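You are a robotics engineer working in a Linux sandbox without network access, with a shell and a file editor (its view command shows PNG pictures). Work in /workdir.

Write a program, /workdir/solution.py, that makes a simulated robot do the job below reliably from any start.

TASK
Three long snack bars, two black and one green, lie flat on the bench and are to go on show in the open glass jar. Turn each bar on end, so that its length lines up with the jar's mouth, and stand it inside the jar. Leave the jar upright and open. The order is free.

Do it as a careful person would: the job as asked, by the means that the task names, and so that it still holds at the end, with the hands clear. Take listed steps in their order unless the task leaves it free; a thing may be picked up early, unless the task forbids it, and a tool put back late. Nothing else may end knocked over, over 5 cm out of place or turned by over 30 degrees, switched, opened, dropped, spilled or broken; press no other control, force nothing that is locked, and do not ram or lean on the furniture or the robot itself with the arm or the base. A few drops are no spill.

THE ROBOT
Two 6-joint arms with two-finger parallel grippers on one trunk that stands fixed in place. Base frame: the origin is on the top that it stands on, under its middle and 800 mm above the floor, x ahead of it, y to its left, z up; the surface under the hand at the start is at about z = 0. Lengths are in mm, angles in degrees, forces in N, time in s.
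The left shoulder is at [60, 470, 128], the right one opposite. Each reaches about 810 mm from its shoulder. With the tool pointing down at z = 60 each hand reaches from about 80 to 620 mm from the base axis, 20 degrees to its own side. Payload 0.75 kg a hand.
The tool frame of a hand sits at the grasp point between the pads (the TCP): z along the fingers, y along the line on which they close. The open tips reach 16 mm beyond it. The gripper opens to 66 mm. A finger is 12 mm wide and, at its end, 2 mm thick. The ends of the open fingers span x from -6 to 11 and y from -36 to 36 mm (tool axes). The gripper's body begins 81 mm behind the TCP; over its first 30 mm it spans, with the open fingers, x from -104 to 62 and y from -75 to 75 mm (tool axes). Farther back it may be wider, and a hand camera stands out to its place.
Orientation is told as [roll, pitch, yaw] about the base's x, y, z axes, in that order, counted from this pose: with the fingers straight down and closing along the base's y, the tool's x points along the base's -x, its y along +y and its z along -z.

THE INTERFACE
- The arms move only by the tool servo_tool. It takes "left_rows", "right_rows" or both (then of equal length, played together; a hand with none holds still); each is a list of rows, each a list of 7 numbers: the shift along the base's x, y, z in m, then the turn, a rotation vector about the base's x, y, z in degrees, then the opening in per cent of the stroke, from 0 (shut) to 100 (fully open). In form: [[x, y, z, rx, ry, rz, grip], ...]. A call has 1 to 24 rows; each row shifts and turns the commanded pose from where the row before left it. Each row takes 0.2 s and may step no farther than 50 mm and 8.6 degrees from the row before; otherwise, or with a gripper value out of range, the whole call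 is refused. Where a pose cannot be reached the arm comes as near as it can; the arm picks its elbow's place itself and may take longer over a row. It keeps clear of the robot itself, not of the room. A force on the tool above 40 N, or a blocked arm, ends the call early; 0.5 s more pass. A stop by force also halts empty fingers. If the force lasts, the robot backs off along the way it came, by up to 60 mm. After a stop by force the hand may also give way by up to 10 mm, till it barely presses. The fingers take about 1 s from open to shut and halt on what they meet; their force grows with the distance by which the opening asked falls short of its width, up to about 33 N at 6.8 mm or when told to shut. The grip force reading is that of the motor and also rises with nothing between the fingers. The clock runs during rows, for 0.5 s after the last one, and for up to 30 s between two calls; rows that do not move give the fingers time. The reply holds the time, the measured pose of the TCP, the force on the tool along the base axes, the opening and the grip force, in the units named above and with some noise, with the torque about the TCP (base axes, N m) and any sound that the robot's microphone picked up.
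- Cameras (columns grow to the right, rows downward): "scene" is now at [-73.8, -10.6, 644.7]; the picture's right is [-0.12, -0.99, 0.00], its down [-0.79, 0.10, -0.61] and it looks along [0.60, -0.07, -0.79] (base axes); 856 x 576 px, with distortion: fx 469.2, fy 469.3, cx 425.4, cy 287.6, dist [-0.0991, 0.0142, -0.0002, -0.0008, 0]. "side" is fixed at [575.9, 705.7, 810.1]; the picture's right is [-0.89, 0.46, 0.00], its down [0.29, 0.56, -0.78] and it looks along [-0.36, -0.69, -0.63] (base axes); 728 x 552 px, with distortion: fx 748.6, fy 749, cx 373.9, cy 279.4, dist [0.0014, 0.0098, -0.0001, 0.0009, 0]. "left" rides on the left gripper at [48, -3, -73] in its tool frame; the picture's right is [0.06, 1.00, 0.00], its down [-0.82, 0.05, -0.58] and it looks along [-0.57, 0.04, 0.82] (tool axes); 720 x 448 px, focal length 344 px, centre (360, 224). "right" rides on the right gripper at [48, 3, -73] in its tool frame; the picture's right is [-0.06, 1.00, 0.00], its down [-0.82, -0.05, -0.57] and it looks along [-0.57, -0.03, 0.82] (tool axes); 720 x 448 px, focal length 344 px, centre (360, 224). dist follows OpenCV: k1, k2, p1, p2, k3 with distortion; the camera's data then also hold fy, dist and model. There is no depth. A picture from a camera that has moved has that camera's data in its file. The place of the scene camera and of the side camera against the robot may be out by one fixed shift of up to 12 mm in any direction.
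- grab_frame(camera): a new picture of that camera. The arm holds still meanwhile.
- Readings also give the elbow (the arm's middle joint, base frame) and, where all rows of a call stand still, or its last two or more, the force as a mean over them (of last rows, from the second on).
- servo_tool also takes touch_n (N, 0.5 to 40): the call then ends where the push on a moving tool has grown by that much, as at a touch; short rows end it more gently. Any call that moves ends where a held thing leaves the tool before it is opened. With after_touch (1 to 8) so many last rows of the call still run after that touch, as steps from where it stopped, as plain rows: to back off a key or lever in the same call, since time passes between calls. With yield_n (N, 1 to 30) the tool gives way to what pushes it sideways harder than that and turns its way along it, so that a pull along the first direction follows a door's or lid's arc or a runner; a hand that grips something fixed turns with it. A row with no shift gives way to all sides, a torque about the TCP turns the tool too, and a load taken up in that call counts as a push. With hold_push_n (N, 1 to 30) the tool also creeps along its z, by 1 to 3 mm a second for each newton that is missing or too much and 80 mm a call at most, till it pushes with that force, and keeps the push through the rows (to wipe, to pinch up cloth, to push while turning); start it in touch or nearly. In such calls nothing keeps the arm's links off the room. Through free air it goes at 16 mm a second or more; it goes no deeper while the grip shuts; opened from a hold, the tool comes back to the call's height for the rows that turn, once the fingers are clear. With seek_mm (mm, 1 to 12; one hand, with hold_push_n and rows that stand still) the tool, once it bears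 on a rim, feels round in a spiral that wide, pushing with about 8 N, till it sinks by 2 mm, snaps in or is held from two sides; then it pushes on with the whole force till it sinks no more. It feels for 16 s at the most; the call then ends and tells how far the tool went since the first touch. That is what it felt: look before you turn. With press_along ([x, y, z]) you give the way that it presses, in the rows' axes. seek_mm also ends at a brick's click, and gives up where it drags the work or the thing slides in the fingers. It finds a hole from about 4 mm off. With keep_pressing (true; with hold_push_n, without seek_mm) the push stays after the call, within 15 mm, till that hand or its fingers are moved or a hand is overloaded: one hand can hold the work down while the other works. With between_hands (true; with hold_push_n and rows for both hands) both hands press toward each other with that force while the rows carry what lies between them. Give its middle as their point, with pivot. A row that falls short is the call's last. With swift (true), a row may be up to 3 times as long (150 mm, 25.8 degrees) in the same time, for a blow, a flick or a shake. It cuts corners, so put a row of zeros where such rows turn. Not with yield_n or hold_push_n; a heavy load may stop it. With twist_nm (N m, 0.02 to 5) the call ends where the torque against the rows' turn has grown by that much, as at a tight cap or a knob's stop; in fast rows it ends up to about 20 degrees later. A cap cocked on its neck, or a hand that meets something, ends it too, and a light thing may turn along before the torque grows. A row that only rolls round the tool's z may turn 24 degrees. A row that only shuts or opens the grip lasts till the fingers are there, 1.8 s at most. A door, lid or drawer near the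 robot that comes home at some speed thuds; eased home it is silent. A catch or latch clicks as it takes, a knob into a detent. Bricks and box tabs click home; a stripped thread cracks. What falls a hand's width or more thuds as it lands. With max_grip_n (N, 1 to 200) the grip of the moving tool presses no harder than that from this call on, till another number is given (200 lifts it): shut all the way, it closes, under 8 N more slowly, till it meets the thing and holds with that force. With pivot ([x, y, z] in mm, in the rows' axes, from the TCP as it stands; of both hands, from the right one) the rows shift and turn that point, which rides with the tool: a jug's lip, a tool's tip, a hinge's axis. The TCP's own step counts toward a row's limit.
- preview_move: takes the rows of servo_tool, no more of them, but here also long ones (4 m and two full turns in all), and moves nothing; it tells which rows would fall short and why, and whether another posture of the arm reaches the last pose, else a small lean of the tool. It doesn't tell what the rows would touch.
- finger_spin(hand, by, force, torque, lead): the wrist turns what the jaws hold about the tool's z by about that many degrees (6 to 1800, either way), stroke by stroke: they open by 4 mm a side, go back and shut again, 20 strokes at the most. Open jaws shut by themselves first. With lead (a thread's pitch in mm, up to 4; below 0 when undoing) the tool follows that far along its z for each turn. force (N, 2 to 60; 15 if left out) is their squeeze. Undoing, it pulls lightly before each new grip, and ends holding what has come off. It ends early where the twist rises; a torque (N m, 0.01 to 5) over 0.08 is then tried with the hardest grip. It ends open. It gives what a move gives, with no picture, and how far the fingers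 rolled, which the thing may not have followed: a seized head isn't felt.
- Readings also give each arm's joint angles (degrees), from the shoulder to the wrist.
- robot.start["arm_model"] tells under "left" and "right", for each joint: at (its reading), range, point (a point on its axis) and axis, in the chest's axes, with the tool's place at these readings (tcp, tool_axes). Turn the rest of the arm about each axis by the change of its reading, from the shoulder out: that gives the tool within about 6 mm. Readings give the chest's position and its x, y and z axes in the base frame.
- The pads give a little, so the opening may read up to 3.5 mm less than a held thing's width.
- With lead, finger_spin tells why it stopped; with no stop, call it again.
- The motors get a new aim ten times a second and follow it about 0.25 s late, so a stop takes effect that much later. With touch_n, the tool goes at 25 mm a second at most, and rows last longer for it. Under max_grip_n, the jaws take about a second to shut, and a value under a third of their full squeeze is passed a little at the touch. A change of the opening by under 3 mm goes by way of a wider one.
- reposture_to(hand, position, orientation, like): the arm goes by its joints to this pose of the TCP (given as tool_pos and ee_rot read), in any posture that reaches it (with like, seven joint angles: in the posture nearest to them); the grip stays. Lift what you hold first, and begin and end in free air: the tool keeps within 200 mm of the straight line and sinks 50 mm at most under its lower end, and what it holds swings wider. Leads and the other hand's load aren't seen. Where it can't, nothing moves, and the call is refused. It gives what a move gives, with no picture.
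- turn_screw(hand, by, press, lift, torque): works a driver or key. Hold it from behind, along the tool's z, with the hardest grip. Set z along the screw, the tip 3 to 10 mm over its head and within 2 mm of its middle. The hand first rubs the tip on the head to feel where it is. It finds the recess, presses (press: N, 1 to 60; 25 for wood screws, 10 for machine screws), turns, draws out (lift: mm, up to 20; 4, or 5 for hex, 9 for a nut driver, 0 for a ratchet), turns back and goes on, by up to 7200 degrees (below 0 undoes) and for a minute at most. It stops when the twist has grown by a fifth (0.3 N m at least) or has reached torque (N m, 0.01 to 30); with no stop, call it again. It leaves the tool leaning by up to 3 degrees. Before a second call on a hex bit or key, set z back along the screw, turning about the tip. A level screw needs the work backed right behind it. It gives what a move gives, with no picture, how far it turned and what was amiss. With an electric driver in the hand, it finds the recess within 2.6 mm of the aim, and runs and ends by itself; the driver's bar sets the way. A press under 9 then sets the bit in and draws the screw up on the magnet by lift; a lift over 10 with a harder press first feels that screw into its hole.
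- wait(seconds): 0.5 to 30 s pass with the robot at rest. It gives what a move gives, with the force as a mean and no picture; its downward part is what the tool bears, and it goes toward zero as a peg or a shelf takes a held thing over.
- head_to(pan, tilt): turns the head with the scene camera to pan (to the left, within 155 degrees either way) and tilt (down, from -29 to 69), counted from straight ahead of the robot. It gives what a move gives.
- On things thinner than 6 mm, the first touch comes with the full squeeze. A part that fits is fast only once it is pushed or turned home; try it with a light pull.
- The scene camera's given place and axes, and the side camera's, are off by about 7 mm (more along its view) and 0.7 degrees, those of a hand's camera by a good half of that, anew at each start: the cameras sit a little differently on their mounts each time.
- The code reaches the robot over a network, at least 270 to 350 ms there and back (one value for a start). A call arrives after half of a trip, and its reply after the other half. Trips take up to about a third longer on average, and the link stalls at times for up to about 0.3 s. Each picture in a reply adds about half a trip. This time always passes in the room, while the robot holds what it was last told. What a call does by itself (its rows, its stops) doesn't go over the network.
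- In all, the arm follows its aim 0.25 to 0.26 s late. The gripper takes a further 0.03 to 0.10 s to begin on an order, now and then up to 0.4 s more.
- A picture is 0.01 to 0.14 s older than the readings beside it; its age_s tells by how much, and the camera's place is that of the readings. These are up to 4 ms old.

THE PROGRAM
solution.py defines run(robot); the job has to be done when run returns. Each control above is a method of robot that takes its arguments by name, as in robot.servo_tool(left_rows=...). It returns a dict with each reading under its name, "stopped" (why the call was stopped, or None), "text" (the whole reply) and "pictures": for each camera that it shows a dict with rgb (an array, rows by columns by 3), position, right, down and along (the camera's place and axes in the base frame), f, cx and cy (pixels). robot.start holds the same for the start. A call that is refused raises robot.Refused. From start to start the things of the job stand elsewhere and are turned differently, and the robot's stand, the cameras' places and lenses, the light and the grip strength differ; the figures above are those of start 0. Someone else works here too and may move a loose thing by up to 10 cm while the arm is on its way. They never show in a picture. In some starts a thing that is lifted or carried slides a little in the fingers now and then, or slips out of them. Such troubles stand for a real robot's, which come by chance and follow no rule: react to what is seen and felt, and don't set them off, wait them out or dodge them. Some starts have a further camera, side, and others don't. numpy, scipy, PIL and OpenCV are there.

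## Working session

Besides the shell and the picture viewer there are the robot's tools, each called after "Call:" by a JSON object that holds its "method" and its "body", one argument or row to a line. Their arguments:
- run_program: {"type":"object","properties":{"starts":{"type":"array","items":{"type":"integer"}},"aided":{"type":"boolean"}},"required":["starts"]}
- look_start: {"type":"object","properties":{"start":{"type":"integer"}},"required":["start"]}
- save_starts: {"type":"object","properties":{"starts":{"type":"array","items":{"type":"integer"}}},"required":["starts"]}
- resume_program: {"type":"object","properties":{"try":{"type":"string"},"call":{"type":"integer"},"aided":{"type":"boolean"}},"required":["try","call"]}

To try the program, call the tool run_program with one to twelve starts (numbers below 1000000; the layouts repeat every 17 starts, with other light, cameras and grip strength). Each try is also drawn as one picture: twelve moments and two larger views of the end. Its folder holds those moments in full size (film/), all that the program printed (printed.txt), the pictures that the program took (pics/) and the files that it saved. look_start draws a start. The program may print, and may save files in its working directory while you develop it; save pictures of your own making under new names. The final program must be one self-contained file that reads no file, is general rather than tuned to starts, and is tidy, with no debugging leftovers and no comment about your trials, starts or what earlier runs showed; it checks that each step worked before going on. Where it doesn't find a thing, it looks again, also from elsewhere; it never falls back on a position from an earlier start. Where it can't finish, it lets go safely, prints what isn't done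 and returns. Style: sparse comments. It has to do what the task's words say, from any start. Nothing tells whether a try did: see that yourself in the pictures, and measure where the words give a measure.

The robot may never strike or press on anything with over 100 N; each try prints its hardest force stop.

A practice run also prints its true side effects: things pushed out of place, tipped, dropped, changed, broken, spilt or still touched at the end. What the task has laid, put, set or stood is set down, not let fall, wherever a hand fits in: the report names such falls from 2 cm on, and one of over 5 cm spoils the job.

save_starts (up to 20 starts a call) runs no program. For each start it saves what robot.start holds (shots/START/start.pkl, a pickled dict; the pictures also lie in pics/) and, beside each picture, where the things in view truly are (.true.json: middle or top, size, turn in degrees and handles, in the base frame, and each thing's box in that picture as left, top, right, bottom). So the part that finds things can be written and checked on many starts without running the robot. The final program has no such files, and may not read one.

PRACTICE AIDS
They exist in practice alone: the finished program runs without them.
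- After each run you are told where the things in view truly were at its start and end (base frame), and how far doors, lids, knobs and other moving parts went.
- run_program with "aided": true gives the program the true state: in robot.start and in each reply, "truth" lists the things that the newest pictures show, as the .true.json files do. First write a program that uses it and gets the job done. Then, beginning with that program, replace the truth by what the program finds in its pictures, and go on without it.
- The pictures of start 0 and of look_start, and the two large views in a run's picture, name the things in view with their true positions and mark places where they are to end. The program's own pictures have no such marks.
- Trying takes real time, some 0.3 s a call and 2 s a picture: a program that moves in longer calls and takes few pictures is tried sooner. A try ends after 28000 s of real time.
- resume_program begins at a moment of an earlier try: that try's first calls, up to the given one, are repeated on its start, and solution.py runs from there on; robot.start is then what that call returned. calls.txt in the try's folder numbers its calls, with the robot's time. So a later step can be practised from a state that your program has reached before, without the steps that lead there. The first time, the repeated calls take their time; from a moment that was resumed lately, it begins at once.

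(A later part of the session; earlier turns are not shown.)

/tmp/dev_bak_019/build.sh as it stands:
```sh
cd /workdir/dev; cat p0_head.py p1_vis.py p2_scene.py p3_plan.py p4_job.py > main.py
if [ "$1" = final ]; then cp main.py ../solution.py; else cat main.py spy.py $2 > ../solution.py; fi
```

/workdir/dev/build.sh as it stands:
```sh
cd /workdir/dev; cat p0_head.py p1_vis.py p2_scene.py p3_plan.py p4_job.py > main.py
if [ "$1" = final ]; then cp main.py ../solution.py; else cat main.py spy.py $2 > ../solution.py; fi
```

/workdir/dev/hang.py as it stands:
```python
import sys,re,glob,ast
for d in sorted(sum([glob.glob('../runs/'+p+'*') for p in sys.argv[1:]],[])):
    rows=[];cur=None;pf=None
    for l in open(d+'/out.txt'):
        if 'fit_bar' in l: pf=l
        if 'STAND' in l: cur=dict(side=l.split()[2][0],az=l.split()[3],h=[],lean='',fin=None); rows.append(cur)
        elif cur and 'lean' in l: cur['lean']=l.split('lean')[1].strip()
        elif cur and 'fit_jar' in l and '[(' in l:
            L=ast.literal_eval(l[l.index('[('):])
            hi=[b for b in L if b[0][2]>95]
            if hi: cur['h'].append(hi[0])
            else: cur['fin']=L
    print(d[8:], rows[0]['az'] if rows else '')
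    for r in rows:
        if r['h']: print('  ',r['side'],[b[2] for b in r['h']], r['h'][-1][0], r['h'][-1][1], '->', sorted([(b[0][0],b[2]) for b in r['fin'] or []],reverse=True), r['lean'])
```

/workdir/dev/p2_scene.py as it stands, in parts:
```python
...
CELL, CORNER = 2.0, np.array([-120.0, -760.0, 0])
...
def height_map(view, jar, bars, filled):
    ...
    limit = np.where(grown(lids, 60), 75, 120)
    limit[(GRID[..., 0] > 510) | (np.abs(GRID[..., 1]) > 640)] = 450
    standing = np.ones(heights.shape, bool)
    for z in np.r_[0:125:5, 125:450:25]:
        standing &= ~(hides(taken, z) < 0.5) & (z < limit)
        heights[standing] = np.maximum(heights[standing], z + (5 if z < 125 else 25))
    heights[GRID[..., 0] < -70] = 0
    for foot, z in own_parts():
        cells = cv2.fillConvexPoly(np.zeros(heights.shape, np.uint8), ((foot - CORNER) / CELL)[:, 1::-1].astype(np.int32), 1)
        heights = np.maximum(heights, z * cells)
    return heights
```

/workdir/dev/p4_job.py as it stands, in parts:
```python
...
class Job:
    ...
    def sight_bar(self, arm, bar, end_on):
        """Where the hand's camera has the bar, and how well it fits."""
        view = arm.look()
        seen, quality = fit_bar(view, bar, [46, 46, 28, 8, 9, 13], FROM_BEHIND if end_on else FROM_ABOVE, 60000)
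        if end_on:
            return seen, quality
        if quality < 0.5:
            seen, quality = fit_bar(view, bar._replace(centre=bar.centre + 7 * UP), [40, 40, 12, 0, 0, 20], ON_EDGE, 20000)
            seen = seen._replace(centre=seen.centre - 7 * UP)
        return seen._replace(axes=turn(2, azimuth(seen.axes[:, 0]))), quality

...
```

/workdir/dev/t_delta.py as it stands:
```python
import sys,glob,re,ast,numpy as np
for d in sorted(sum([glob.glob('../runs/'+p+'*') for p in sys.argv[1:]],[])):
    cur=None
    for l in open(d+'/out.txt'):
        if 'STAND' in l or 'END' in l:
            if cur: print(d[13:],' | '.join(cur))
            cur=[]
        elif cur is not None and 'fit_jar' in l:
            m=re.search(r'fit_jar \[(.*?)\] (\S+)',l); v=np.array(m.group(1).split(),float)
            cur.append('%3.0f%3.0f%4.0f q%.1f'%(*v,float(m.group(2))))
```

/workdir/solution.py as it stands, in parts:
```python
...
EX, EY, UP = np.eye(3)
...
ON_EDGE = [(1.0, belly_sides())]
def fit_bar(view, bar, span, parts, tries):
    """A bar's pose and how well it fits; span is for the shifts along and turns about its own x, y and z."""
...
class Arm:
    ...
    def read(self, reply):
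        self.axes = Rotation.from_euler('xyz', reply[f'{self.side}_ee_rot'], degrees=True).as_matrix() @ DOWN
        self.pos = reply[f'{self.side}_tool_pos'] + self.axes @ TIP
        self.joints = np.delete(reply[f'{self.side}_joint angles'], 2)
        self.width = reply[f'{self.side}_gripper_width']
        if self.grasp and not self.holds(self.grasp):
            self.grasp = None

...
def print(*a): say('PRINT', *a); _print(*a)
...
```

```bash
cd /workdir/dev; python hang.py 030 | cut -c1-110; for s in 1071 1088 1105; do echo == $s; grep -B7 -A4 -E "missed|not where" ../runs/030_start$s/out.txt | grep -v -E "find_|lean" | cut -c1-200; done
```

```text
030_start1071 0.0
   r [91, 90, 87, 83] [16, 2, 112] 7 -> [(29, 78)] [4.2 2.9 0.1] 0.44
   r [92, 91, 90, 84] [-1, 1, 124] 4 -> [(29, 78), (8, 77)] [3.7 2.9 0.1] 0.3
   r [98, 97, 96, 88] [-17, -2, 127] 5 -> [(28, 78), (8, 78), (-12, 77)] [-8.   9.  -0.6] 0.2
030_start1083 0.0
   r [85, 89, 87, 83] [17, 2, 124] 6 -> [(29, 78)] [-6.4  4.1 -0.2] 0.41
   r [85, 89, 88, 82] [-5, -1, 124] 1 -> [(28, 78), (8, 78)] [-2.2  8.7 -0.2] 0.31
   r [96, 91, 91, 96] [-22, 0, 129] 1 -> [(28, 78), (8, 78), (-13, 104)] [2.7 1.  0. ] 0.2
030_start1088 0.0
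   r [87, 90, 87, 84] [16, 3, 117] 7 -> [(30, 82)] [4.2 3.2 0.1] 0.38
   r [88, 91, 90, 85] [-3, 1, 123] 5 -> [(30, 82), (10, 82)] [4.6 3.9 0.2] 0.21
   r [92, 92, 91, 85] [-22, -2, 129] 4 -> [(30, 82), (10, 82), (-10, 82)] [3.8 3.7 0.1] 0.24
030_start1105 0.0
   r [87, 89, 87, 84] [15, 3, 122] 8 -> [(28, 79)] [-6.9  9.  -0.5] 0.31
   r [87, 89, 89, 84] [-3, 2, 126] 3 -> [(28, 79), (3, 73)] [-7.7  3.4 -0.2] 0.24
   r [89, 88, 88, 82] [-25, 0, 128] 4 -> [(28, 79), (3, 73), (-20, 71)] [-8.9 -8.1  0.6] 0.25
== 1071
[3] SURVEY [393.6 -47.5  -0. ] [('b', 214, -105, 5), ('b', 293, -361, 16), ('g', 247, 219, 127)] inside 0
[3]   truth [('ses', [213, -105, 10], 5, 0), ('gla', [394, -43, 82], 80, 0), ('pea', [247, 219, 10], 127, 0), ('ses', [293, -361, 10], 16, 0)] 
[3] TAKE right black [ 214. -105.] 5
[7]   fit_bar [ -3.5 -23.8 -11.6] [ 6.5  6.2 -7.9] 0.88 
[11]   fit_bar [7.8 5.2 1.2] [-2.5  4.3 -2.9] 0.0 
[11] PRINT the black bar is not where it was
[14] SURVEY [393.8 -47.6  -0. ] [('b', 274, -185, 4), ('b', 293, -362, 16), ('g', 248, 219, 127)] inside 0
[14]   truth [('ses', [273, -184, 10], 5, 0), ('gla', [394, -43, 82], 80, 0), ('pea', [247, 219, 10], 127, 0), ('ses', [293, -361, 10], 16, 0)] 
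== 1088
[37] SURVEY [392.4 -48.5   0. ] [('b', 292, -361, 16), ('g', 246, 218, 127)] inside 1
[37]   truth [('ses', [423, -44, 67], 4, 82), ('gla', [393, -44, 82], 81, 0), ('pea', [247, 219, 10], 127, 0), ('ses', [293, -361, 10], 16, 0)] [([30, 0, 67], 4, 82)]
[37] TAKE right black [ 292. -361.] 16 0 -5 66.0
[41]   fit_bar [ 2.1  4.8 -3.8] [ 0.2  2.6 -7. ] 0.85 
[45] STOP touch
[46] STOP touch
[47]   grip 0 0.0 [ 301.3 -353.2    9.5] [1.9, 0.7, 1.2]
[49] PRINT the fingers missed the black bar
[52] SURVEY [391.8 -47.9   0. ] [('b', 238, -340, 165), ('g', 246, 218, 127)] inside 1
[52]   truth [('ses', [423, -44, 67], 4, 82), ('gla', [393, -44, 82], 81, 0), ('pea', [247, 219, 10], 127, 0), ('ses', [240, -341, 10], 165, 0)] [([30, 0, 67], 4, 82)]
== 1105
[40] SURVEY [397.5 -46.6   0. ] [('b', 293, -361, 16), ('g', 246, 219, 127)] inside 1
[40]   truth [('ses', [421, -39, 67], 12, 79), ('gla', [393, -45, 82], 80, 0), ('pea', [247, 219, 10], 127, 0), ('ses', [293, -361, 10], 16, 0)] [([28, 6, 67], 12, 79)]
[40] TAKE right black [ 293. -361.] 16 0 -5 66.0
[44]   fit_bar [-0.3  4.8 -5.9] [ 5.6  2.1 -7.1] 0.83 
[48] STOP touch
[49] STOP touch
[50]   grip 0 0.2 [ 292.8 -356.     2.7] [-5.6, -4.2, -1.1]
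[52] PRINT the fingers missed the black bar
[55] SURVEY [397.3 -46.6  -0. ] [('b', 285, -300, 17), ('g', 246, 219, 127)] inside 1
[55]   truth [('ses', [421, -39, 67], 12, 79), ('gla', [393, -45, 82], 80, 0), ('pea', [247, 219, 10], 127, 0), ('ses', [285, -301, 10], 16, 0)] [([28, 6, 67], 12, 79)]
```

```bash
cd /workdir/dev; python t_delta.py 030; for d in ../runs/030_*; do echo $(basename $d) $(grep -A0 "grip 39" $d/out.txt | sed 's/.*\] \[\(.*\)\]$/[\1]/' | tr '\n' ' '); done; grep droop ../runs/030_*/out.txt | awk '{printf "%s ", $NF}'
```

```text
tart1071  -9  6  -6 q0.5 |   2  4   0 q0.8 |   1 -3   1 q0.7 |   1 -0   3 q0.7 |  -6 -5  -5 q0.5
tart1071 -10  4  -8 q0.6 |   2  2   1 q0.7 |   1 -2  -1 q0.6 |   1 -0   3 q0.6 |  -3 -1  -2 q0.5
tart1071 -13  2  -5 q0.5 |   5  3  -3 q0.6 |   1 -4  -0 q0.7 |   1  0   2 q0.6 |  -3  0  -1 q0.5
tart1083  -2  5   0 q0.6 |   0  2   0 q0.7 |   0 -1  -1 q0.7 |   1 -1   1 q0.7 |  -0  0  -2 q0.4
tart1083  -3  3   0 q0.6 |   1  2  -1 q0.6 |   1 -2  -0 q0.7 |   1 -0   1 q0.6 |  -3  1   1 q0.4
tart1083  -2  4   0 q0.6 |  -0  2  -0 q0.4 |   1 -2  -1 q0.7 |   1 -0   1 q0.7 |   0  1  -2 q0.5
tart1088  -9  5  -8 q0.5 |   2  4   4 q0.7 |   2 -4  -1 q0.6 |   2 -1   2 q0.5 |  -6 -0  -1 q0.5
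tart1088 -14  5  -9 q0.6 |  -1  3   1 q0.7 |   3 -4   0 q0.6 |   2 -1   3 q0.6 |  -5  2  -1 q0.5
tart1088 -15  4 -10 q0.5 |  -0  1   2 q0.6 |   2 -5  -1 q0.6 |   2 -1   2 q0.6 |  -5  4  -1 q0.5
tart1105 -12  4  -6 q0.5 |   2  4   2 q0.6 |   2 -3  -1 q0.6 |   1 -1   1 q0.7 |  -5 -2  -1 q0.5
tart1105 -13  3  -7 q0.5 |   0  3  -0 q0.5 |   2 -4  -0 q0.6 |   1 -1   2 q0.6 |  -4  1   0 q0.4
tart1105 -10  0 -10 q0.5 |  -0  2   3 q0.6 |   2 -4  -1 q0.8 |   1 -0   3 q0.6 |  -2  3  -3 q0.5
030_start1071 [2.7, 5.3, 10.5] -- [1.0, 2.2, 5.7] -- [2.1, 5.7, 5.5]
030_start1083 [-2.2, -2.9, 5.7] -- [0.9, 1.7, 5.4] -- [2.4, 5.9, 4.4]
030_start1088 [2.7, 7.5, 12.5] -- [2.8, 4.7, 8.1] -- [-2.2, -2.4, 1.9]
030_start1105 [-7.7, -12.7, 1.7] -- [2.6, 4.6, 7.7] -- [-4.7, -7.8, -1.8]
-0.5 -1.2 -2.8 2.3 0.0 3.4 3.7 2.7 -0.9 3.2 3.0 -0.5 
```

View /workdir/runs/030_start1088/film.png

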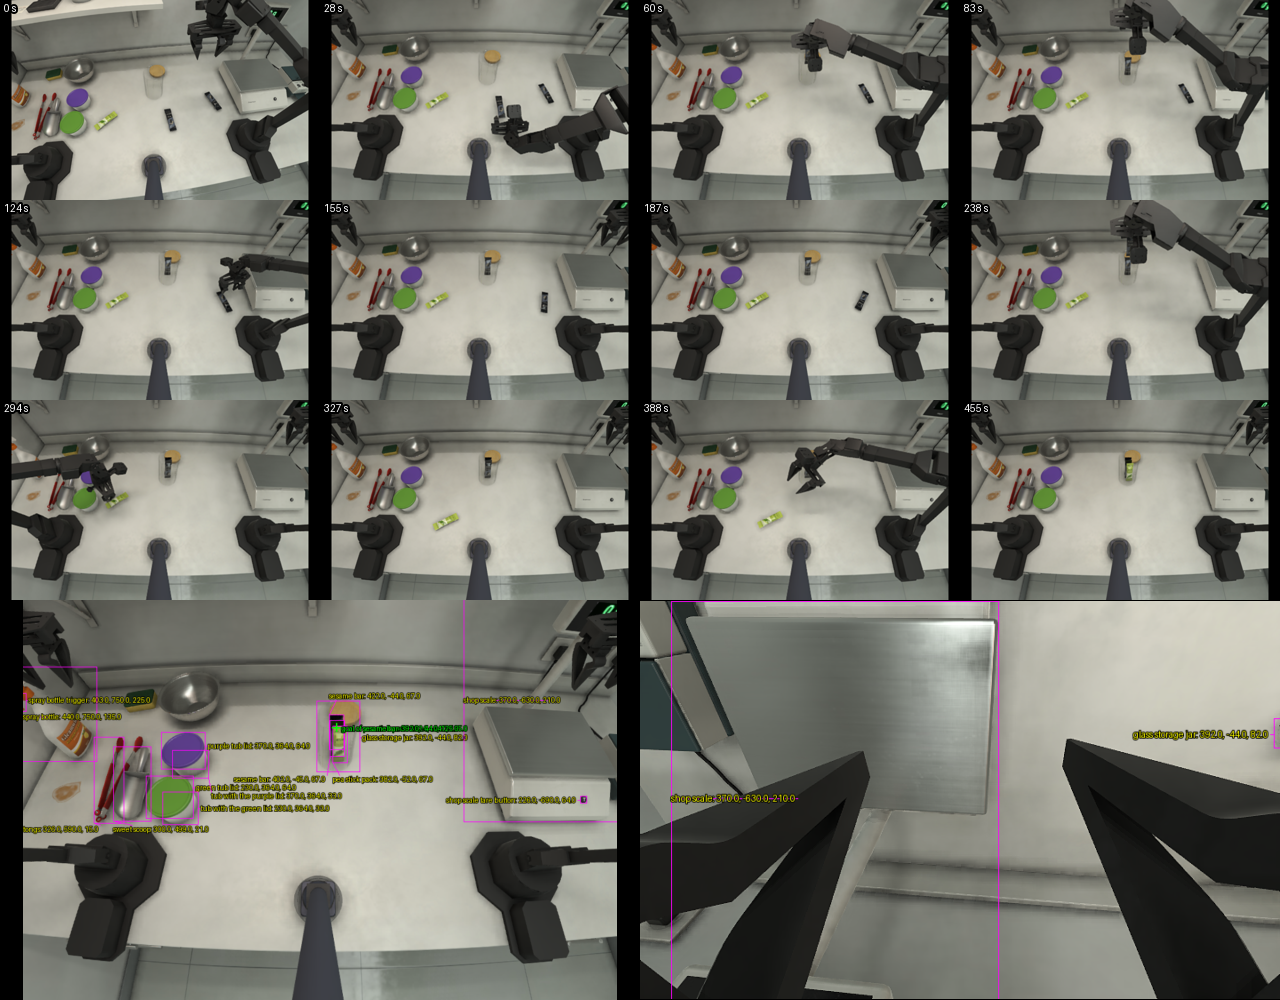

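```bash
cd /workdir/dev; sh build.sh final; cd ..; wc -l solution.py; awk 'length>120{print FILENAME": "FNR": "length}' solution.py; python -m pyflakes solution.py 2>&1 | head; python - <<'EOF'
import ast,re,collections
s=open('/workdir/solution.py').read(); t=ast.parse(s)
names=set()
for n in ast.walk(t):
    if isinstance(n,(ast.FunctionDef,ast.ClassDef)): names.add(n.name)
    if isinstance(n,ast.Attribute) and isinstance(n.ctx,ast.Store): names.add(n.attr)
    if isinstance(n,ast.Name) and isinstance(n.ctx,ast.Store): names.add(n.id)
    if isinstance(n,ast.arg): names.add(n.arg)
loads=collections.Counter([n.id for n in ast.walk(t) if isinstance(n,ast.Name) and isinstance(n.ctx,ast.Load)]+[n.attr for n in ast.walk(t) if isinstance(n,ast.Attribute) and isinstance(n.ctx,ast.Load)])
print('never read:',[n for n in names if not loads[n]])
for f in ast.walk(t):
    if isinstance(f,ast.FunctionDef):
        st={n.id for n in ast.walk(f) if isinstance(n,ast.Name) and isinstance(n.ctx,ast.Store)}|{a.arg for a in f.args.args}
        ld={n.id for n in ast.walk(f) if isinstance(n,ast.Name) and isinstance(n.ctx,ast.Load)}
        if st-ld-{'_','self'}: print(f.name,st-ld)
print(re.findall(r'truth|open\(|pickle|imwrite|start \d',s))
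EOF
grep -n "#" solution.py | grep -v -- "-----"
```

```text
1178 solution.py
solution.py: 468: 125
solution.py: 1015: 123
python3.13: No module named pyflakes
never read: ['_', '__init__', 'run']
[]
17:OUTLINE = {'black': 0.85, 'green': 0.6}  # how well a bar's outline fits where all of it shows
21:TIP = np.array([3.5, 0, 16.0])  # the hand's frame sits here in the tool frame, between the fingertips
212:# Outlines, as parts with their weights.
235:            # Beyond the end, the long edges must have stopped.
304:        # A thin dark line with nothing outside it, and the wall's inner edge.
457:    # A tub's white wall hardly shows against the bench, but the coloured lid above it does.
562:                 np.hypot(np.maximum(525 - x, 0), np.maximum(270 - z, 0)),  # shelf and scale display
563:                 segment_distance(points, np.zeros(3), np.array([-110, 0, 620])) - 30]  # the head's post
666:# Per bar: the fingertips' offset along the stack, their height over the mouth and the hand's tilt.
712:        self.lean, self.lean_quality = np.eye(3), 0.4  # how the jar seems to lean when this arm is over it
771:        if self.pos[2] > pos[2] + 4:  # friction in the joints can pass for a light touch
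805:        # The lean is mostly an error of the wrist, which turns the view but not the path.
830:        self.shares = Counter()  # what the jar last showed of each colour
832:        self.squeeze = 0  # how far the hand may reach into the margin round low things
1029:        # An offset that shows a second time is the arm's own error.
1109:        # After a slip, only a gain in its colour shows that the bar has come down inside.
```

```bash
cd /workdir/dev; python - <<'EOF'
s=open('p2_scene.py').read()
old="""        cells = cv2.fillConvexPoly(np.zeros(heights.shape, np.uint8), ((foot - CORNER) / CELL)[:, 1::-1].astype(np.int32), 1)
        heights = np.maximum(heights, z * cells)
"""
new="""        corners = ((foot - CORNER) / CELL)[:, 1::-1].astype(np.int32)
        heights = np.maximum(heights, z * cv2.fillConvexPoly(np.zeros(heights.shape, np.uint8), corners, 1))
"""
assert old in s; open('p2_scene.py','w').write(s.replace(old,new))
s=open('p4_job.py').read()
old="""            seen, quality = fit_bar(view, bar._replace(centre=bar.centre + 7 * UP), [40, 40, 12, 0, 0, 20], ON_EDGE, 20000)
"""
new="""            raised = bar._replace(centre=bar.centre + 7 * UP)
            seen, quality = fit_bar(view, raised, [40, 40, 12, 0, 0, 20], ON_EDGE, 20000)
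"""
assert old in s; open('p4_job.py','w').write(s.replace(old,new))
EOF
sh build.sh final; cd ..; awk 'length>120' solution.py; python -c "import ast;ast.parse(open('solution.py').read())"; md5sum solution.py; cp solution.py dev/final_v1.py
```

```text
54a8398e021c643d76901fd58c769504  solution.py
```

Call:
{"method": "run_program", "body": {
  "starts": [2000,2001,2002,2003,2004,2005,2006,2007,2008]
}}

```text
start 2000: the program ran to its end; ended at 454 s after 160 calls; force stops 0; side effects: none; picture: runs/031_start2000/film.png
truly, at the start (base frame, mm): sesame bar middle [220.0, -351.0, 10.0], turned -57.0 degrees; glass storage jar middle [308.0, -126.0, 82.0], turned 72.0 degrees; pea stick pack middle [121.0, 29.0, 10.0], turned 171.0 degrees; sesame bar middle [395.0, -422.0, 10.0], turned 65.0 degrees; spray bottle trigger middle [403.0, 700.0, 225.0], turned to -0.0 degrees (shut 0.0, open 20.0); stock card middle [586.0, 480.0, 430.0], turned -90.0 degrees; purple tub lid middle [370.0, 322.0, 64.0], turned -90.0 degrees; green tub lid middle [230.0, 322.0, 64.0], turned -90.0 degrees; sweet scoop middle [300.0, 457.0, 21.0], turned 2.0 degrees; tongs middle [326.0, 540.0, 15.0], turned 0.0 degrees; ink pad middle [606.0, 325.0, 438.0], turned -90.0 degrees; tub with the purple lid middle [370.0, 322.0, 33.0], turned -90.0 degrees; tub with the green lid middle [230.0, 322.0, 33.0], turned -90.0 degrees; spray bottle middle [440.0, 700.0, 135.0], turned 0.0 degrees; rubber stamp middle [606.0, 630.0, 469.0], turned -90.0 degrees; steel mixing bowl middle [580.0, 352.0, 40.0], turned -90.0 degrees
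truly, at the end (base frame, mm): sesame bar middle [311.0, -135.0, 66.0], turned 80.0 degrees; glass storage jar middle [307.0, -127.0, 82.0], turned 71.0 degrees; pea stick pack middle [290.0, -139.0, 68.0], turned -103.0 degrees; sesame bar middle [333.0, -133.0, 66.0], turned -100.0 degrees; spray bottle trigger middle [403.0, 700.0, 225.0], turned to -0.0 degrees (shut 0.0, open 20.0); stock card middle [586.0, 480.0, 430.0], turned -90.0 degrees; ink pad middle [606.0, 325.0, 438.0], turned -90.0 degrees; purple tub lid middle [370.0, 322.0, 64.0], turned -90.0 degrees; green tub lid middle [230.0, 322.0, 64.0], turned -90.0 degrees; sweet scoop middle [300.0, 457.0, 21.0], turned 2.0 degrees; shop scale middle [370.0, -680.0, 210.0], turned -90.0 degrees; rubber stamp middle [606.0, 630.0, 469.0], turned -90.0 degrees; tongs middle [326.0, 540.0, 15.0], turned 0.0 degrees; tub with the purple lid middle [370.0, 322.0, 33.0], turned -90.0 degrees; tub with the green lid middle [230.0, 322.0, 33.0], turned -90.0 degrees; spray bottle middle [440.0, 700.0, 135.0], turned 0.0 degrees
truly, parts that move: spray bottle trigger turns from 0 (shut) to 20 (open) degrees: -0 at the start, -0 to -0 on the way, -0 at the end; shop scale tare button slides from 0 (shut) to 2 (open) mm: -0 at the start, -0 to -0 on the way, -0 at the end

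start 2001: the program ran to its end; ended at 338 s after 127 calls; force stops 0; side effects: none; picture: runs/031_start2001/film.png
truly, at the start (base frame, mm): sesame bar middle [187.0, -281.0, 10.0], turned -164.0 degrees; glass storage jar middle [389.0, -143.0, 82.0], turned -52.0 degrees; pea stick pack middle [291.0, 61.0, 10.0], turned 128.0 degrees; sesame bar middle [283.0, -399.0, 10.0], turned 66.0 degrees; spray bottle trigger middle [403.0, 700.0, 225.0], turned to -0.0 degrees (shut 0.0, open 20.0); stock card middle [586.0, 480.0, 430.0], turned -90.0 degrees; tongs middle [326.0, 540.0, 15.0], turned 0.0 degrees; sweet scoop middle [300.0, 339.0, 21.0], turned 2.0 degrees; ink pad middle [606.0, 325.0, 438.0], turned -90.0 degrees; spray bottle middle [440.0, 700.0, 135.0], turned 0.0 degrees; rubber stamp middle [606.0, 630.0, 469.0], turned -90.0 degrees; purple tub lid middle [370.0, 204.0, 64.0], turned -90.0 degrees; green tub lid middle [230.0, 204.0, 64.0], turned -90.0 degrees; tub with the purple lid middle [370.0, 204.0, 33.0], turned -90.0 degrees; tub with the green lid middle [230.0, 204.0, 33.0], turned -90.0 degrees; top drawer middle [241.0, 498.0, -112.0], slid to 0.0 (shut 0.0, open 695.0)
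truly, at the end (base frame, mm): sesame bar middle [396.0, -143.0, 67.0], turned 92.0 degrees; glass storage jar middle [387.0, -143.0, 82.0], turned -54.0 degrees; pea stick pack middle [416.0, -142.0, 67.0], turned -88.0 degrees; sesame bar middle [375.0, -142.0, 67.0], turned -88.0 degrees; spray bottle trigger middle [403.0, 700.0, 225.0], turned to -0.0 degrees (shut 0.0, open 20.0); stock card middle [586.0, 480.0, 430.0], turned -90.0 degrees; tongs middle [326.0, 540.0, 15.0], turned 0.0 degrees; sweet scoop middle [300.0, 339.0, 21.0], turned 2.0 degrees; ink pad middle [606.0, 325.0, 438.0], turned -90.0 degrees; shop scale middle [370.0, -680.0, 210.0], turned -90.0 degrees; spray bottle middle [440.0, 700.0, 135.0], turned 0.0 degrees; rubber stamp middle [606.0, 630.0, 469.0], turned -90.0 degrees; purple tub lid middle [370.0, 204.0, 64.0], turned -90.0 degrees; green tub lid middle [230.0, 204.0, 64.0], turned -90.0 degrees; shop scale tare button middle [226.0, -740.0, 64.0], slid to -0.0 (shut 0.0, open 2.0); tub with the purple lid middle [370.0, 204.0, 33.0], turned -90.0 degrees
truly, parts that move: spray bottle trigger turns from 0 (shut) to 20 (open) degrees: -0 at the start, -0 to -0 on the way, -0 at the end; top drawer slides from 0 (shut) to 695 (open) mm: 0 at the start, 0 to 0 on the way, 0 at the end; shop scale tare button slides from 0 (shut) to 2 (open) mm: -0 at the start, -0 to -0 on the way, -0 at the end

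start 2002: the program ran to its end; ended at 343 s after 114 calls; force stops 0; side effects: none; picture: runs/031_start2002/film.png
truly, at the start (base frame, mm): sesame bar middle [171.0, -284.0, 10.0], turned 113.0 degrees; glass storage jar middle [300.0, -205.0, 82.0], turned 91.0 degrees; pea stick pack middle [300.0, 10.0, 10.0], turned 116.0 degrees; sesame bar middle [487.0, -381.0, 10.0], turned -123.0 degrees; ink pad middle [606.0, 375.0, 438.0], turned -90.0 degrees; sweet scoop middle [300.0, 363.0, 21.0], turned 2.0 degrees; tongs middle [326.0, 590.0, 15.0], turned 0.0 degrees; purple tub lid middle [370.0, 228.0, 64.0], turned -90.0 degrees; green tub lid middle [230.0, 228.0, 64.0], turned -90.0 degrees; spray bottle middle [440.0, 750.0, 135.0], turned 0.0 degrees; tub with the purple lid middle [370.0, 228.0, 33.0], turned -90.0 degrees; tub with the green lid middle [230.0, 228.0, 33.0], turned -90.0 degrees; tub with the white lid middle [606.0, 220.0, 463.0], turned -90.0 degrees; white tub lid middle [606.0, 220.0, 494.0], turned -90.0 degrees; shop scale middle [370.0, -630.0, 210.0], turned -90.0 degrees
truly, at the end (base frame, mm): sesame bar middle [307.0, -207.0, 66.0], turned -95.0 degrees; glass storage jar middle [299.0, -206.0, 82.0], turned 90.0 degrees; pea stick pack middle [328.0, -208.0, 66.0], turned -95.0 degrees; sesame bar middle [536.0, -436.0, 10.0], turned -140.0 degrees; ink pad middle [606.0, 375.0, 438.0], turned -90.0 degrees; sweet scoop middle [300.0, 363.0, 21.0], turned 2.0 degrees; shop scale middle [370.0, -630.0, 210.0], turned -90.0 degrees; tongs middle [326.0, 590.0, 15.0], turned 0.0 degrees; purple tub lid middle [370.0, 228.0, 64.0], turned -90.0 degrees; green tub lid middle [230.0, 228.0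, 64.0], turned -90.0 degrees; shop scale tare button middle [226.0, -690.0, 64.0], slid to -0.0 (shut 0.0, open 2.0); spray bottle middle [440.0, 750.0, 135.0], turned 0.0 degrees; tub with the purple lid middle [370.0, 228.0, 33.0], turned -90.0 degrees; tub with the green lid middle [230.0, 228.0, 33.0], turned -90.0 degrees; tub with the white lid middle [606.0, 220.0, 463.0], turned -90.0 degrees; white tub lid middle [606.0, 220.0, 494.0], turned -90.0 degrees
truly, parts that move: shop scale tare button slides from 0 (shut) to 2 (open) mm: -0 at the start, -0 to -0 on the way, -0 at the end; top drawer slides from 0 (shut) to 695 (open) mm: 0 at the start, 0 to 0 on the way, 0 at the end
the fingers missed the black bar
no way was found to take a bar
no way was found to take a bar
no way was found to take a bar
Not done: these bars are not in the jar: black

start 2003: the program ran to its end; ended at 429 s after 151 calls; force stops 0; side effects: none; picture: runs/031_start2003/film.png
truly, at the start (base frame, mm): sesame bar middle [177.0, 80.0, 10.0], turned -113.0 degrees; glass storage jar middle [382.0, 220.0, 82.0], turned -16.0 degrees; pea stick pack middle [113.0, 307.0, 10.0], turned -30.0 degrees; sesame bar middle [305.0, -98.0, 10.0], turned -102.0 degrees; power key of the label printer middle [280.0, -582.0, 89.0], slid to -0.0 (shut 0.0, open 2.0); green sweets key of the label printer middle [280.0, -620.0, 89.0], slid to -0.0 (shut 0.0, open 2.0); shop scale tare button middle [226.0, -390.0, 64.0], slid to -0.0 (shut 0.0, open 2.0); lid of the label printer middle [374.0, -620.0, 92.0], turned to -0.0 degrees (shut 0.0, open 105.0); shop scale middle [370.0, -330.0, 210.0], turned -90.0 degrees; purple sweets key of the label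 printer middle [280.0, -658.0, 89.0], slid to -0.0 (shut 0.0, open 2.0); label printer middle [323.0, -620.0, 44.0], turned -90.0 degrees; tub with the white lid middle [606.0, 520.0, 463.0], turned -90.0 degrees; white tub lid middle [606.0, 520.0, 494.0], turned -90.0 degrees; purple tub lid middle [283.0, 630.0, 64.0], turned -90.0 degrees; shop scale plug middle [718.0, -480.0, 160.0], turned -90.0 degrees; lid middle [550.0, 220.0, 13.0], turned -90.0 degrees
truly, at the end (base frame, mm): sesame bar middle [409.0, 227.0, 67.0], turned 93.0 degrees; glass storage jar middle [379.0, 226.0, 82.0], turned -13.0 degrees; pea stick pack middle [368.0, 224.0, 66.0], turned 93.0 degrees; sesame bar middle [388.0, 227.0, 66.0], turned 93.0 degrees; power key of the label printer middle [280.0, -582.0, 89.0], slid to -0.0 (shut 0.0, open 2.0); green sweets key of the label printer middle [280.0, -620.0, 89.0], slid to -0.0 (shut 0.0, open 2.0); shop scale tare button middle [226.0, -390.0, 64.0], slid to -0.0 (shut 0.0, open 2.0); lid of the label printer middle [374.0, -620.0, 92.0], turned to -0.0 degrees (shut 0.0, open 105.0); shop scale middle [370.0, -330.0, 210.0], turned -90.0 degrees; purple sweets key of the label printer middle [280.0, -658.0, 89.0], slid to -0.0 (shut 0.0, open 2.0); tub with the white lid middle [606.0, 520.0, 463.0], turned -90.0 degrees; purple tub lid middle [283.0, 630.0, 64.0], turned -90.0 degrees; label printer middle [323.0, -620.0, 44.0], turned -90.0 degrees; white tub lid middle [606.0, 520.0, 494.0], turned -90.0 degrees; ink pad middle [606.0, 675.0, 438.0], turned -90.0 degrees; tub with the purple lid middle [283.0, 630.0, 33.0], turned -90.0 degrees
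truly, parts that move: power key of the label printer slides from 0 (shut) to 2 (open) mm: -0 at the start, -0 to -0 on the way, -0 at the end; green sweets key of the label printer slides from 0 (shut) to 2 (open) mm: -0 at the start, -0 to -0 on the way, -0 at the end; shop scale tare button slides from 0 (shut) to 2 (open) mm: -0 at the start, -0 to -0 on the way, -0 at the end; lid of the label printer turns from 0 (shut) to 105 (open) degrees: -0 at the start, -0 to -0 on the way, -0 at the end; purple sweets key of the label printer slides from 0 (shut) to 2 (open) mm: -0 at the start, -0 to -0 on the way, -0 at the end
the left arm stopped: stopped in row 6 (left hand): the held thing left the tool; the commanded pose is now the measured one

start 2004: the program ran to its end; ended at 383 s after 125 calls; force stops 0; side effects: none; picture: runs/031_start2004/film.png
truly, at the start (base frame, mm): sesame bar middle [168.0, -232.0, 10.0], turned 92.0 degrees; glass storage jar middle [196.0, -145.0, 82.0], turned -88.0 degrees; pea stick pack middle [304.0, 88.0, 10.0], turned -133.0 degrees; sesame bar middle [437.0, -391.0, 10.0], turned 25.0 degrees; stock card middle [586.0, 530.0, 430.0], turned -90.0 degrees; spray bottle trigger middle [403.0, 750.0, 225.0], turned to -0.0 degrees (shut 0.0, open 20.0); ink pad middle [606.0, 375.0, 438.0], turned -90.0 degrees; sweet scoop middle [300.0, 377.0, 21.0], turned 2.0 degrees; tongs middle [326.0, 590.0, 15.0], turned 0.0 degrees; purple tub lid middle [370.0, 242.0, 64.0], turned -90.0 degrees; green tub lid middle [230.0, 242.0, 64.0], turned -90.0 degrees; tub with the purple lid middle [370.0, 242.0, 33.0], turned -90.0 degrees; tub with the green lid middle [230.0, 242.0, 33.0], turned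 -90.0 degrees; spray bottle middle [440.0, 750.0, 135.0], turned 0.0 degrees; rubber stamp middle [606.0, 680.0, 469.0], turned -90.0 degrees; shop scale middle [370.0, -630.0, 210.0], turned -90.0 degrees
truly, at the end (base frame, mm): sesame bar middle [205.0, -154.0, 66.0], turned -88.0 degrees; glass storage jar middle [198.0, -150.0, 82.0], turned -90.0 degrees; pea stick pack middle [183.0, -158.0, 65.0], turned -92.0 degrees; sesame bar middle [228.0, -150.0, 66.0], turned -88.0 degrees; stock card middle [586.0, 530.0, 430.0], turned -90.0 degrees; ink pad middle [606.0, 375.0, 438.0], turned -90.0 degrees; shop scale middle [370.0, -630.0, 210.0], turned -90.0 degrees; spray bottle trigger middle [403.0, 750.0, 225.0], turned to -0.0 degrees (shut 0.0, open 20.0); sweet scoop middle [300.0, 377.0, 21.0], turned 2.0 degrees; shop scale tare button middle [226.0, -690.0, 64.0], slid to -0.0 (shut 0.0, open 2.0); tongs middle [326.0, 590.0, 15.0], turned 0.0 degrees; purple tub lid middle [370.0, 242.0, 64.0], turned -90.0 degrees; green tub lid middle [230.0, 242.0, 64.0], turned -90.0 degrees; rubber stamp middle [606.0, 680.0, 469.0], turned -90.0 degrees; tub with the white lid middle [606.0, 220.0, 463.0], turned -90.0 degrees; tub with the purple lid middle [370.0, 242.0, 33.0], turned -90.0 degrees
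truly, parts that move: spray bottle trigger turns from 0 (shut) to 20 (open) degrees: -0 at the start, -0 to -0 on the way, -0 at the end; shop scale tare button slides from 0 (shut) to 2 (open) mm: -0 at the start, -0 to -0 on the way, -0 at the end
the black bar is not where it was

start 2005: the program ran to its end; ended at 597 s after 180 calls; force stops 0; side effects: none; picture: runs/031_start2005/film.png
truly, at the start (base frame, mm): sesame bar middle [163.0, 130.0, 10.0], turned -116.0 degrees; glass storage jar middle [179.0, 283.0, 82.0], turned 23.0 degrees; pea stick pack middle [242.0, 436.0, 10.0], turned 128.0 degrees; sesame bar middle [413.0, 103.0, 10.0], turned 2.0 degrees; power key of the label printer middle [280.0, -482.0, 89.0], slid to -0.0 (shut 0.0, open 2.0); green sweets key of the label printer middle [280.0, -520.0, 89.0], slid to -0.0 (shut 0.0, open 2.0); lid of the label printer middle [374.0, -520.0, 92.0], turned to -0.0 degrees (shut 0.0, open 105.0); purple sweets key of the label printer middle [280.0, -558.0, 89.0], slid to -0.0 (shut 0.0, open 2.0); label printer middle [323.0, -520.0, 44.0], turned -90.0 degrees; shop scale tare button middle [226.0, -290.0, 64.0], slid to -0.0 (shut 0.0, open 2.0); shop scale middle [370.0, -230.0, 210.0], turned -90.0 degrees; label printer cord middle [609.0, -571.0, 24.0]
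truly, at the end (base frame, mm): sesame bar middle [187.0, 254.0, 67.0], turned 16.0 degrees; glass storage jar middle [178.0, 284.0, 82.0], turned 24.0 degrees; pea stick pack middle [177.0, 296.0, 67.0], turned 171.0 degrees; sesame bar middle [175.0, 276.0, 67.0], turned -9.0 degrees; power key of the label printer middle [280.0, -482.0, 89.0], slid to -0.0 (shut 0.0, open 2.0); green sweets key of the label printer middle [280.0, -520.0, 89.0], slid to -0.0 (shut 0.0, open 2.0); lid of the label printer middle [374.0, -520.0, 92.0], turned to -0.0 degrees (shut 0.0, open 105.0); purple sweets key of the label printer middle [280.0, -558.0, 89.0], slid to -0.0 (shut 0.0, open 2.0); label printer middle [323.0, -520.0, 44.0], turned -90.0 degrees; shop scale tare button middle [226.0, -290.0, 64.0], slid to -0.0 (shut 0.0, open 2.0); tub with the white lid middle [606.0, 620.0, 463.0], turned -90.0 degrees; shop scale middle [370.0, -230.0, 210.0], turned -90.0 degrees; white tub lid middle [606.0, 620.0, 494.0], turned -90.0 degrees; purple tub lid middle [268.0, 730.0, 64.0], turned -90.0 degrees; tub with the purple lid middle [268.0, 730.0, 33.0], turned -90.0 degrees; green tub lid middle [128.0, 730.0, 64.0], turned -90.0 degrees
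truly, parts that move: power key of the label printer slides from 0 (shut) to 2 (open) mm: -0 at the start, -0 to -0 on the way, -0 at the end; green sweets key of the label printer slides from 0 (shut) to 2 (open) mm: -0 at the start, -0 to -0 on the way, -0 at the end; lid of the label printer turns from 0 (shut) to 105 (open) degrees: -0 at the start, -0 to -0 on the way, -0 at the end; purple sweets key of the label printer slides from 0 (shut) to 2 (open) mm: -0 at the start, -0 to -0 on the way, -0 at the end; shop scale tare button slides from 0 (shut) to 2 (open) mm: -0 at the start, -0 to -0 on the way, -0 at the end
the black bar is not where it was
the jar is not where it was
the jar is not where it was
the jar is not where it was
the jar is not where it was
the jar is not where it was

start 2006: the program ran to its end; ended at 432 s after 163 calls; force stops 0; side effects: none; picture: runs/031_start2006/film.png
truly, at the start (base frame, mm): sesame bar middle [213.0, -105.0, 10.0], turned -85.0 degrees; glass storage jar middle [394.0, -43.0, 82.0], turned 170.0 degrees; pea stick pack middle [247.0, 219.0, 10.0], turned -143.0 degrees; sesame bar middle [293.0, -361.0, 10.0], turned 106.0 degrees; purple tub lid middle [370.0, 364.0, 64.0], turned -90.0 degrees; green tub lid middle [230.0, 364.0, 64.0], turned -90.0 degrees; ink pad middle [606.0, 375.0, 438.0], turned -90.0 degrees; sweet scoop middle [300.0, 499.0, 21.0], turned 2.0 degrees; tub with the purple lid middle [370.0, 364.0, 33.0], turned -90.0 degrees; tub with the green lid middle [230.0, 364.0, 33.0], turned -90.0 degrees; tongs middle [326.0, 590.0, 15.0], turned 0.0 degrees; spray bottle middle [440.0, 750.0, 135.0], turned 0.0 degrees; tub with the white lid middle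 [606.0, 220.0, 463.0], turned -90.0 degrees; white tub lid middle [606.0, 220.0, 494.0], turned -90.0 degrees; steel mixing bowl middle [580.0, 394.0, 40.0], turned -90.0 degrees
truly, at the end (base frame, mm): sesame bar middle [423.0, -43.0, 67.0], turned 97.0 degrees; glass storage jar middle [393.0, -46.0, 82.0], turned 168.0 degrees; pea stick pack middle [382.0, -46.0, 67.0], turned -83.0 degrees; sesame bar middle [402.0, -46.0, 67.0], turned -83.0 degrees; ink pad middle [606.0, 375.0, 438.0], turned -90.0 degrees; purple tub lid middle [370.0, 364.0, 64.0], turned -90.0 degrees; green tub lid middle [230.0, 364.0, 64.0], turned -90.0 degrees; shop scale middle [370.0, -630.0, 210.0], turned -90.0 degrees; sweet scoop middle [300.0, 499.0, 21.0], turned 2.0 degrees; tub with the purple lid middle [370.0, 364.0, 33.0], turned -90.0 degrees; tub with the green lid middle [230.0, 364.0, 33.0], turned -90.0 degrees; tongs middle [326.0, 590.0, 15.0], turned 0.0 degrees; shop scale tare button middle [226.0, -690.0, 64.0], slid to -0.0 (shut 0.0, open 2.0); tub with the white lid middle [606.0, 220.0, 463.0], turned -90.0 degrees; spray bottle middle [440.0, 750.0, 135.0], turned 0.0 degrees; white tub lid middle [606.0, 220.0, 494.0], turned -90.0 degrees
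truly, parts that move: shop scale tare button slides from 0 (shut) to 2 (open) mm: -0 at the start, -0 to -0 on the way, -0 at the end; top drawer slides from 0 (shut) to 695 (open) mm: 0 at the start, 0 to 0 on the way, 0 at the end; second drawer slides from 0 (shut) to 695 (open) mm: 0 at the start, 0 to 0 on the way, 0 at the end; spray bottle trigger turns from 0 (shut) to 20 (open) degrees: -0 at the start, -0 to -0 on the way, -0 at the end
the fingers missed the black bar

start 2007: the program ran to its end; ended at 434 s after 164 calls; force stops 0; side effects: none; picture: runs/031_start2007/film.png
truly, at the start (base frame, mm): sesame bar middle [52.0, -145.0, 10.0], turned 167.0 degrees; glass storage jar middle [157.0, 33.0, 82.0], turned 129.0 degrees; pea stick pack middle [221.0, 281.0, 10.0], turned -141.0 degrees; sesame bar middle [272.0, -243.0, 10.0], turned -15.0 degrees; purple tub lid middle [376.0, 435.0, 64.0], turned -77.0 degrees; green tub lid middle [244.0, 357.0, 64.0], turned -74.0 degrees; tub with the purple lid middle [376.0, 435.0, 33.0], turned -77.0 degrees; tub with the green lid middle [244.0, 357.0, 33.0], turned -74.0 degrees; sweet scoop middle [243.0, 565.0, 21.0], turned 2.0 degrees; steel mixing bowl middle [524.0, 460.0, 40.0], turned -90.0 degrees; tongs middle [326.0, 690.0, 15.0], turned 0.0 degrees; spray bottle trigger middle [404.0, 850.0, 225.0], turned to -0.0 degrees (shut 0.0, open 20.0)
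truly, at the end (base frame, mm): sesame bar middle [166.0, 43.0, 67.0], turned -46.0 degrees; glass storage jar middle [156.0, 36.0, 82.0], turned 129.0 degrees; pea stick pack middle [148.0, 31.0, 67.0], turned -45.0 degrees; sesame bar middle [136.0, 14.0, 67.0], turned 135.0 degrees; purple tub lid middle [376.0, 435.0, 64.0], turned -77.0 degrees; shop scale middle [370.0, -530.0, 210.0], turned -90.0 degrees; green tub lid middle [254.0, 365.0, 64.0], turned -74.0 degrees; shop scale tare button middle [226.0, -590.0, 64.0], slid to -0.0 (shut 0.0, open 2.0); tub with the purple lid middle [376.0, 435.0, 33.0], turned -77.0 degrees; tub with the green lid middle [254.0, 365.0, 33.0], turned -74.0 degrees; sweet scoop middle [243.0, 565.0, 21.0], turned 2.0 degrees; steel mixing bowl middle [524.0, 460.0, 40.0], turned -90.0 degrees; tongs middle [326.0, 690.0, 15.0], turned 0.0 degrees; power key of the label printer middle [280.0, -782.0, 89.0], slid to -0.0 (shut 0.0, open 2.0); green sweets key of the label printer middle [280.0, -820.0, 89.0], slid to -0.0 (shut 0.0, open 2.0); lid of the label printer middle [374.0, -820.0, 92.0], turned to -0.0 degrees (shut 0.0, open 105.0)
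truly, parts that move: spray bottle trigger turns from 0 (shut) to 20 (open) degrees: -0 at the start, -0 to -0 on the way, -0 at the end; shop scale tare button slides from 0 (shut) to 2 (open) mm: -0 at the start, -0 to -0 on the way, -0 at the end; power key of the label printer slides from 0 (shut) to 2 (open) mm: -0 at the start, -0 to -0 on the way, -0 at the end; green sweets key of the label printer slides from 0 (shut) to 2 (open) mm: -0 at the start, -0 to -0 on the way, -0 at the end; lid of the label printer turns from 0 (shut) to 105 (open) degrees: -0 at the start, -0 to -0 on the way, -0 at the end; top drawer slides from 0 (shut) to 695 (open) mm: 0 at the start, 0 to 0 on the way, 0 at the end; left bench cupboard door turns from 0 (shut) to 108 (open) degrees: 0 at the start, 0 to 0 on the way, 0 at the end
the fingers missed the black bar

start 2008: the program ran to its end; ended at 479 s after 167 calls; force stops 0; side effects: none; picture: runs/031_start2008/film.png
truly, at the start (base frame, mm): sesame bar middle [254.0, -228.0, 10.0], turned -78.0 degrees; glass storage jar middle [422.0, -32.0, 82.0], turned -68.0 degrees; pea stick pack middle [162.0, 171.0, 10.0], turned 128.0 degrees; sesame bar middle [353.0, -355.0, 10.0], turned -11.0 degrees; stock card middle [586.0, 530.0, 430.0], turned -90.0 degrees; purple tub lid middle [370.0, 374.0, 64.0], turned -90.0 degrees; green tub lid middle [230.0, 374.0, 64.0], turned -90.0 degrees; ink pad middle [606.0, 375.0, 438.0], turned -90.0 degrees; spray bottle trigger middle [403.0, 750.0, 225.0], turned to -0.0 degrees (shut 0.0, open 20.0); sweet scoop middle [300.0, 509.0, 21.0], turned 2.0 degrees; tub with the purple lid middle [370.0, 374.0, 33.0], turned -90.0 degrees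; tub with the green lid middle [230.0, 374.0, 33.0], turned -90.0 degrees; tongs middle [326.0, 590.0, 15.0], turned 0.0 degrees; rubber stamp middle [606.0, 680.0, 469.0], turned -90.0 degrees; spray bottle middle [440.0, 750.0, 135.0], turned 0.0 degrees; tub with the white lid middle [606.0, 220.0, 463.0], turned -90.0 degrees
truly, at the end (base frame, mm): sesame bar middle [428.0, -37.0, 67.0], turned 110.0 degrees; glass storage jar middle [418.0, -39.0, 82.0], turned -70.0 degrees; pea stick pack middle [408.0, -42.0, 67.0], turned -70.0 degrees; sesame bar middle [447.0, -30.0, 67.0], turned -70.0 degrees; stock card middle [586.0, 530.0, 430.0], turned -90.0 degrees; ink pad middle [606.0, 375.0, 438.0], turned -90.0 degrees; purple tub lid middle [370.0, 374.0, 64.0], turned -90.0 degrees; green tub lid middle [230.0, 374.0, 64.0], turned -90.0 degrees; spray bottle trigger middle [403.0, 750.0, 225.0], turned to -0.0 degrees (shut 0.0, open 20.0); shop scale middle [370.0, -630.0, 210.0], turned -90.0 degrees; sweet scoop middle [300.0, 509.0, 21.0], turned 2.0 degrees; tub with the purple lid middle [370.0, 374.0, 33.0], turned -90.0 degrees; tub with the green lid middle [230.0, 374.0, 33.0], turned -90.0 degrees; tongs middle [326.0, 590.0, 15.0], turned 0.0 degrees; shop scale tare button middle [226.0, -690.0, 64.0], slid to -0.0 (shut 0.0, open 2.0); rubber stamp middle [606.0, 680.0, 469.0], turned -90.0 degrees
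truly, parts that move: spray bottle trigger turns from 0 (shut) to 20 (open) degrees: -0 at the start, -0 to -0 on the way, -0 at the end; shop scale tare button slides from 0 (shut) to 2 (open) mm: -0 at the start, -0 to -0 on the way, -0 at the end; top drawer slides from 0 (shut) to 695 (open) mm: 0 at the start, 0 to 0 on the way, 0 at the end
the black bar is not where it was
```

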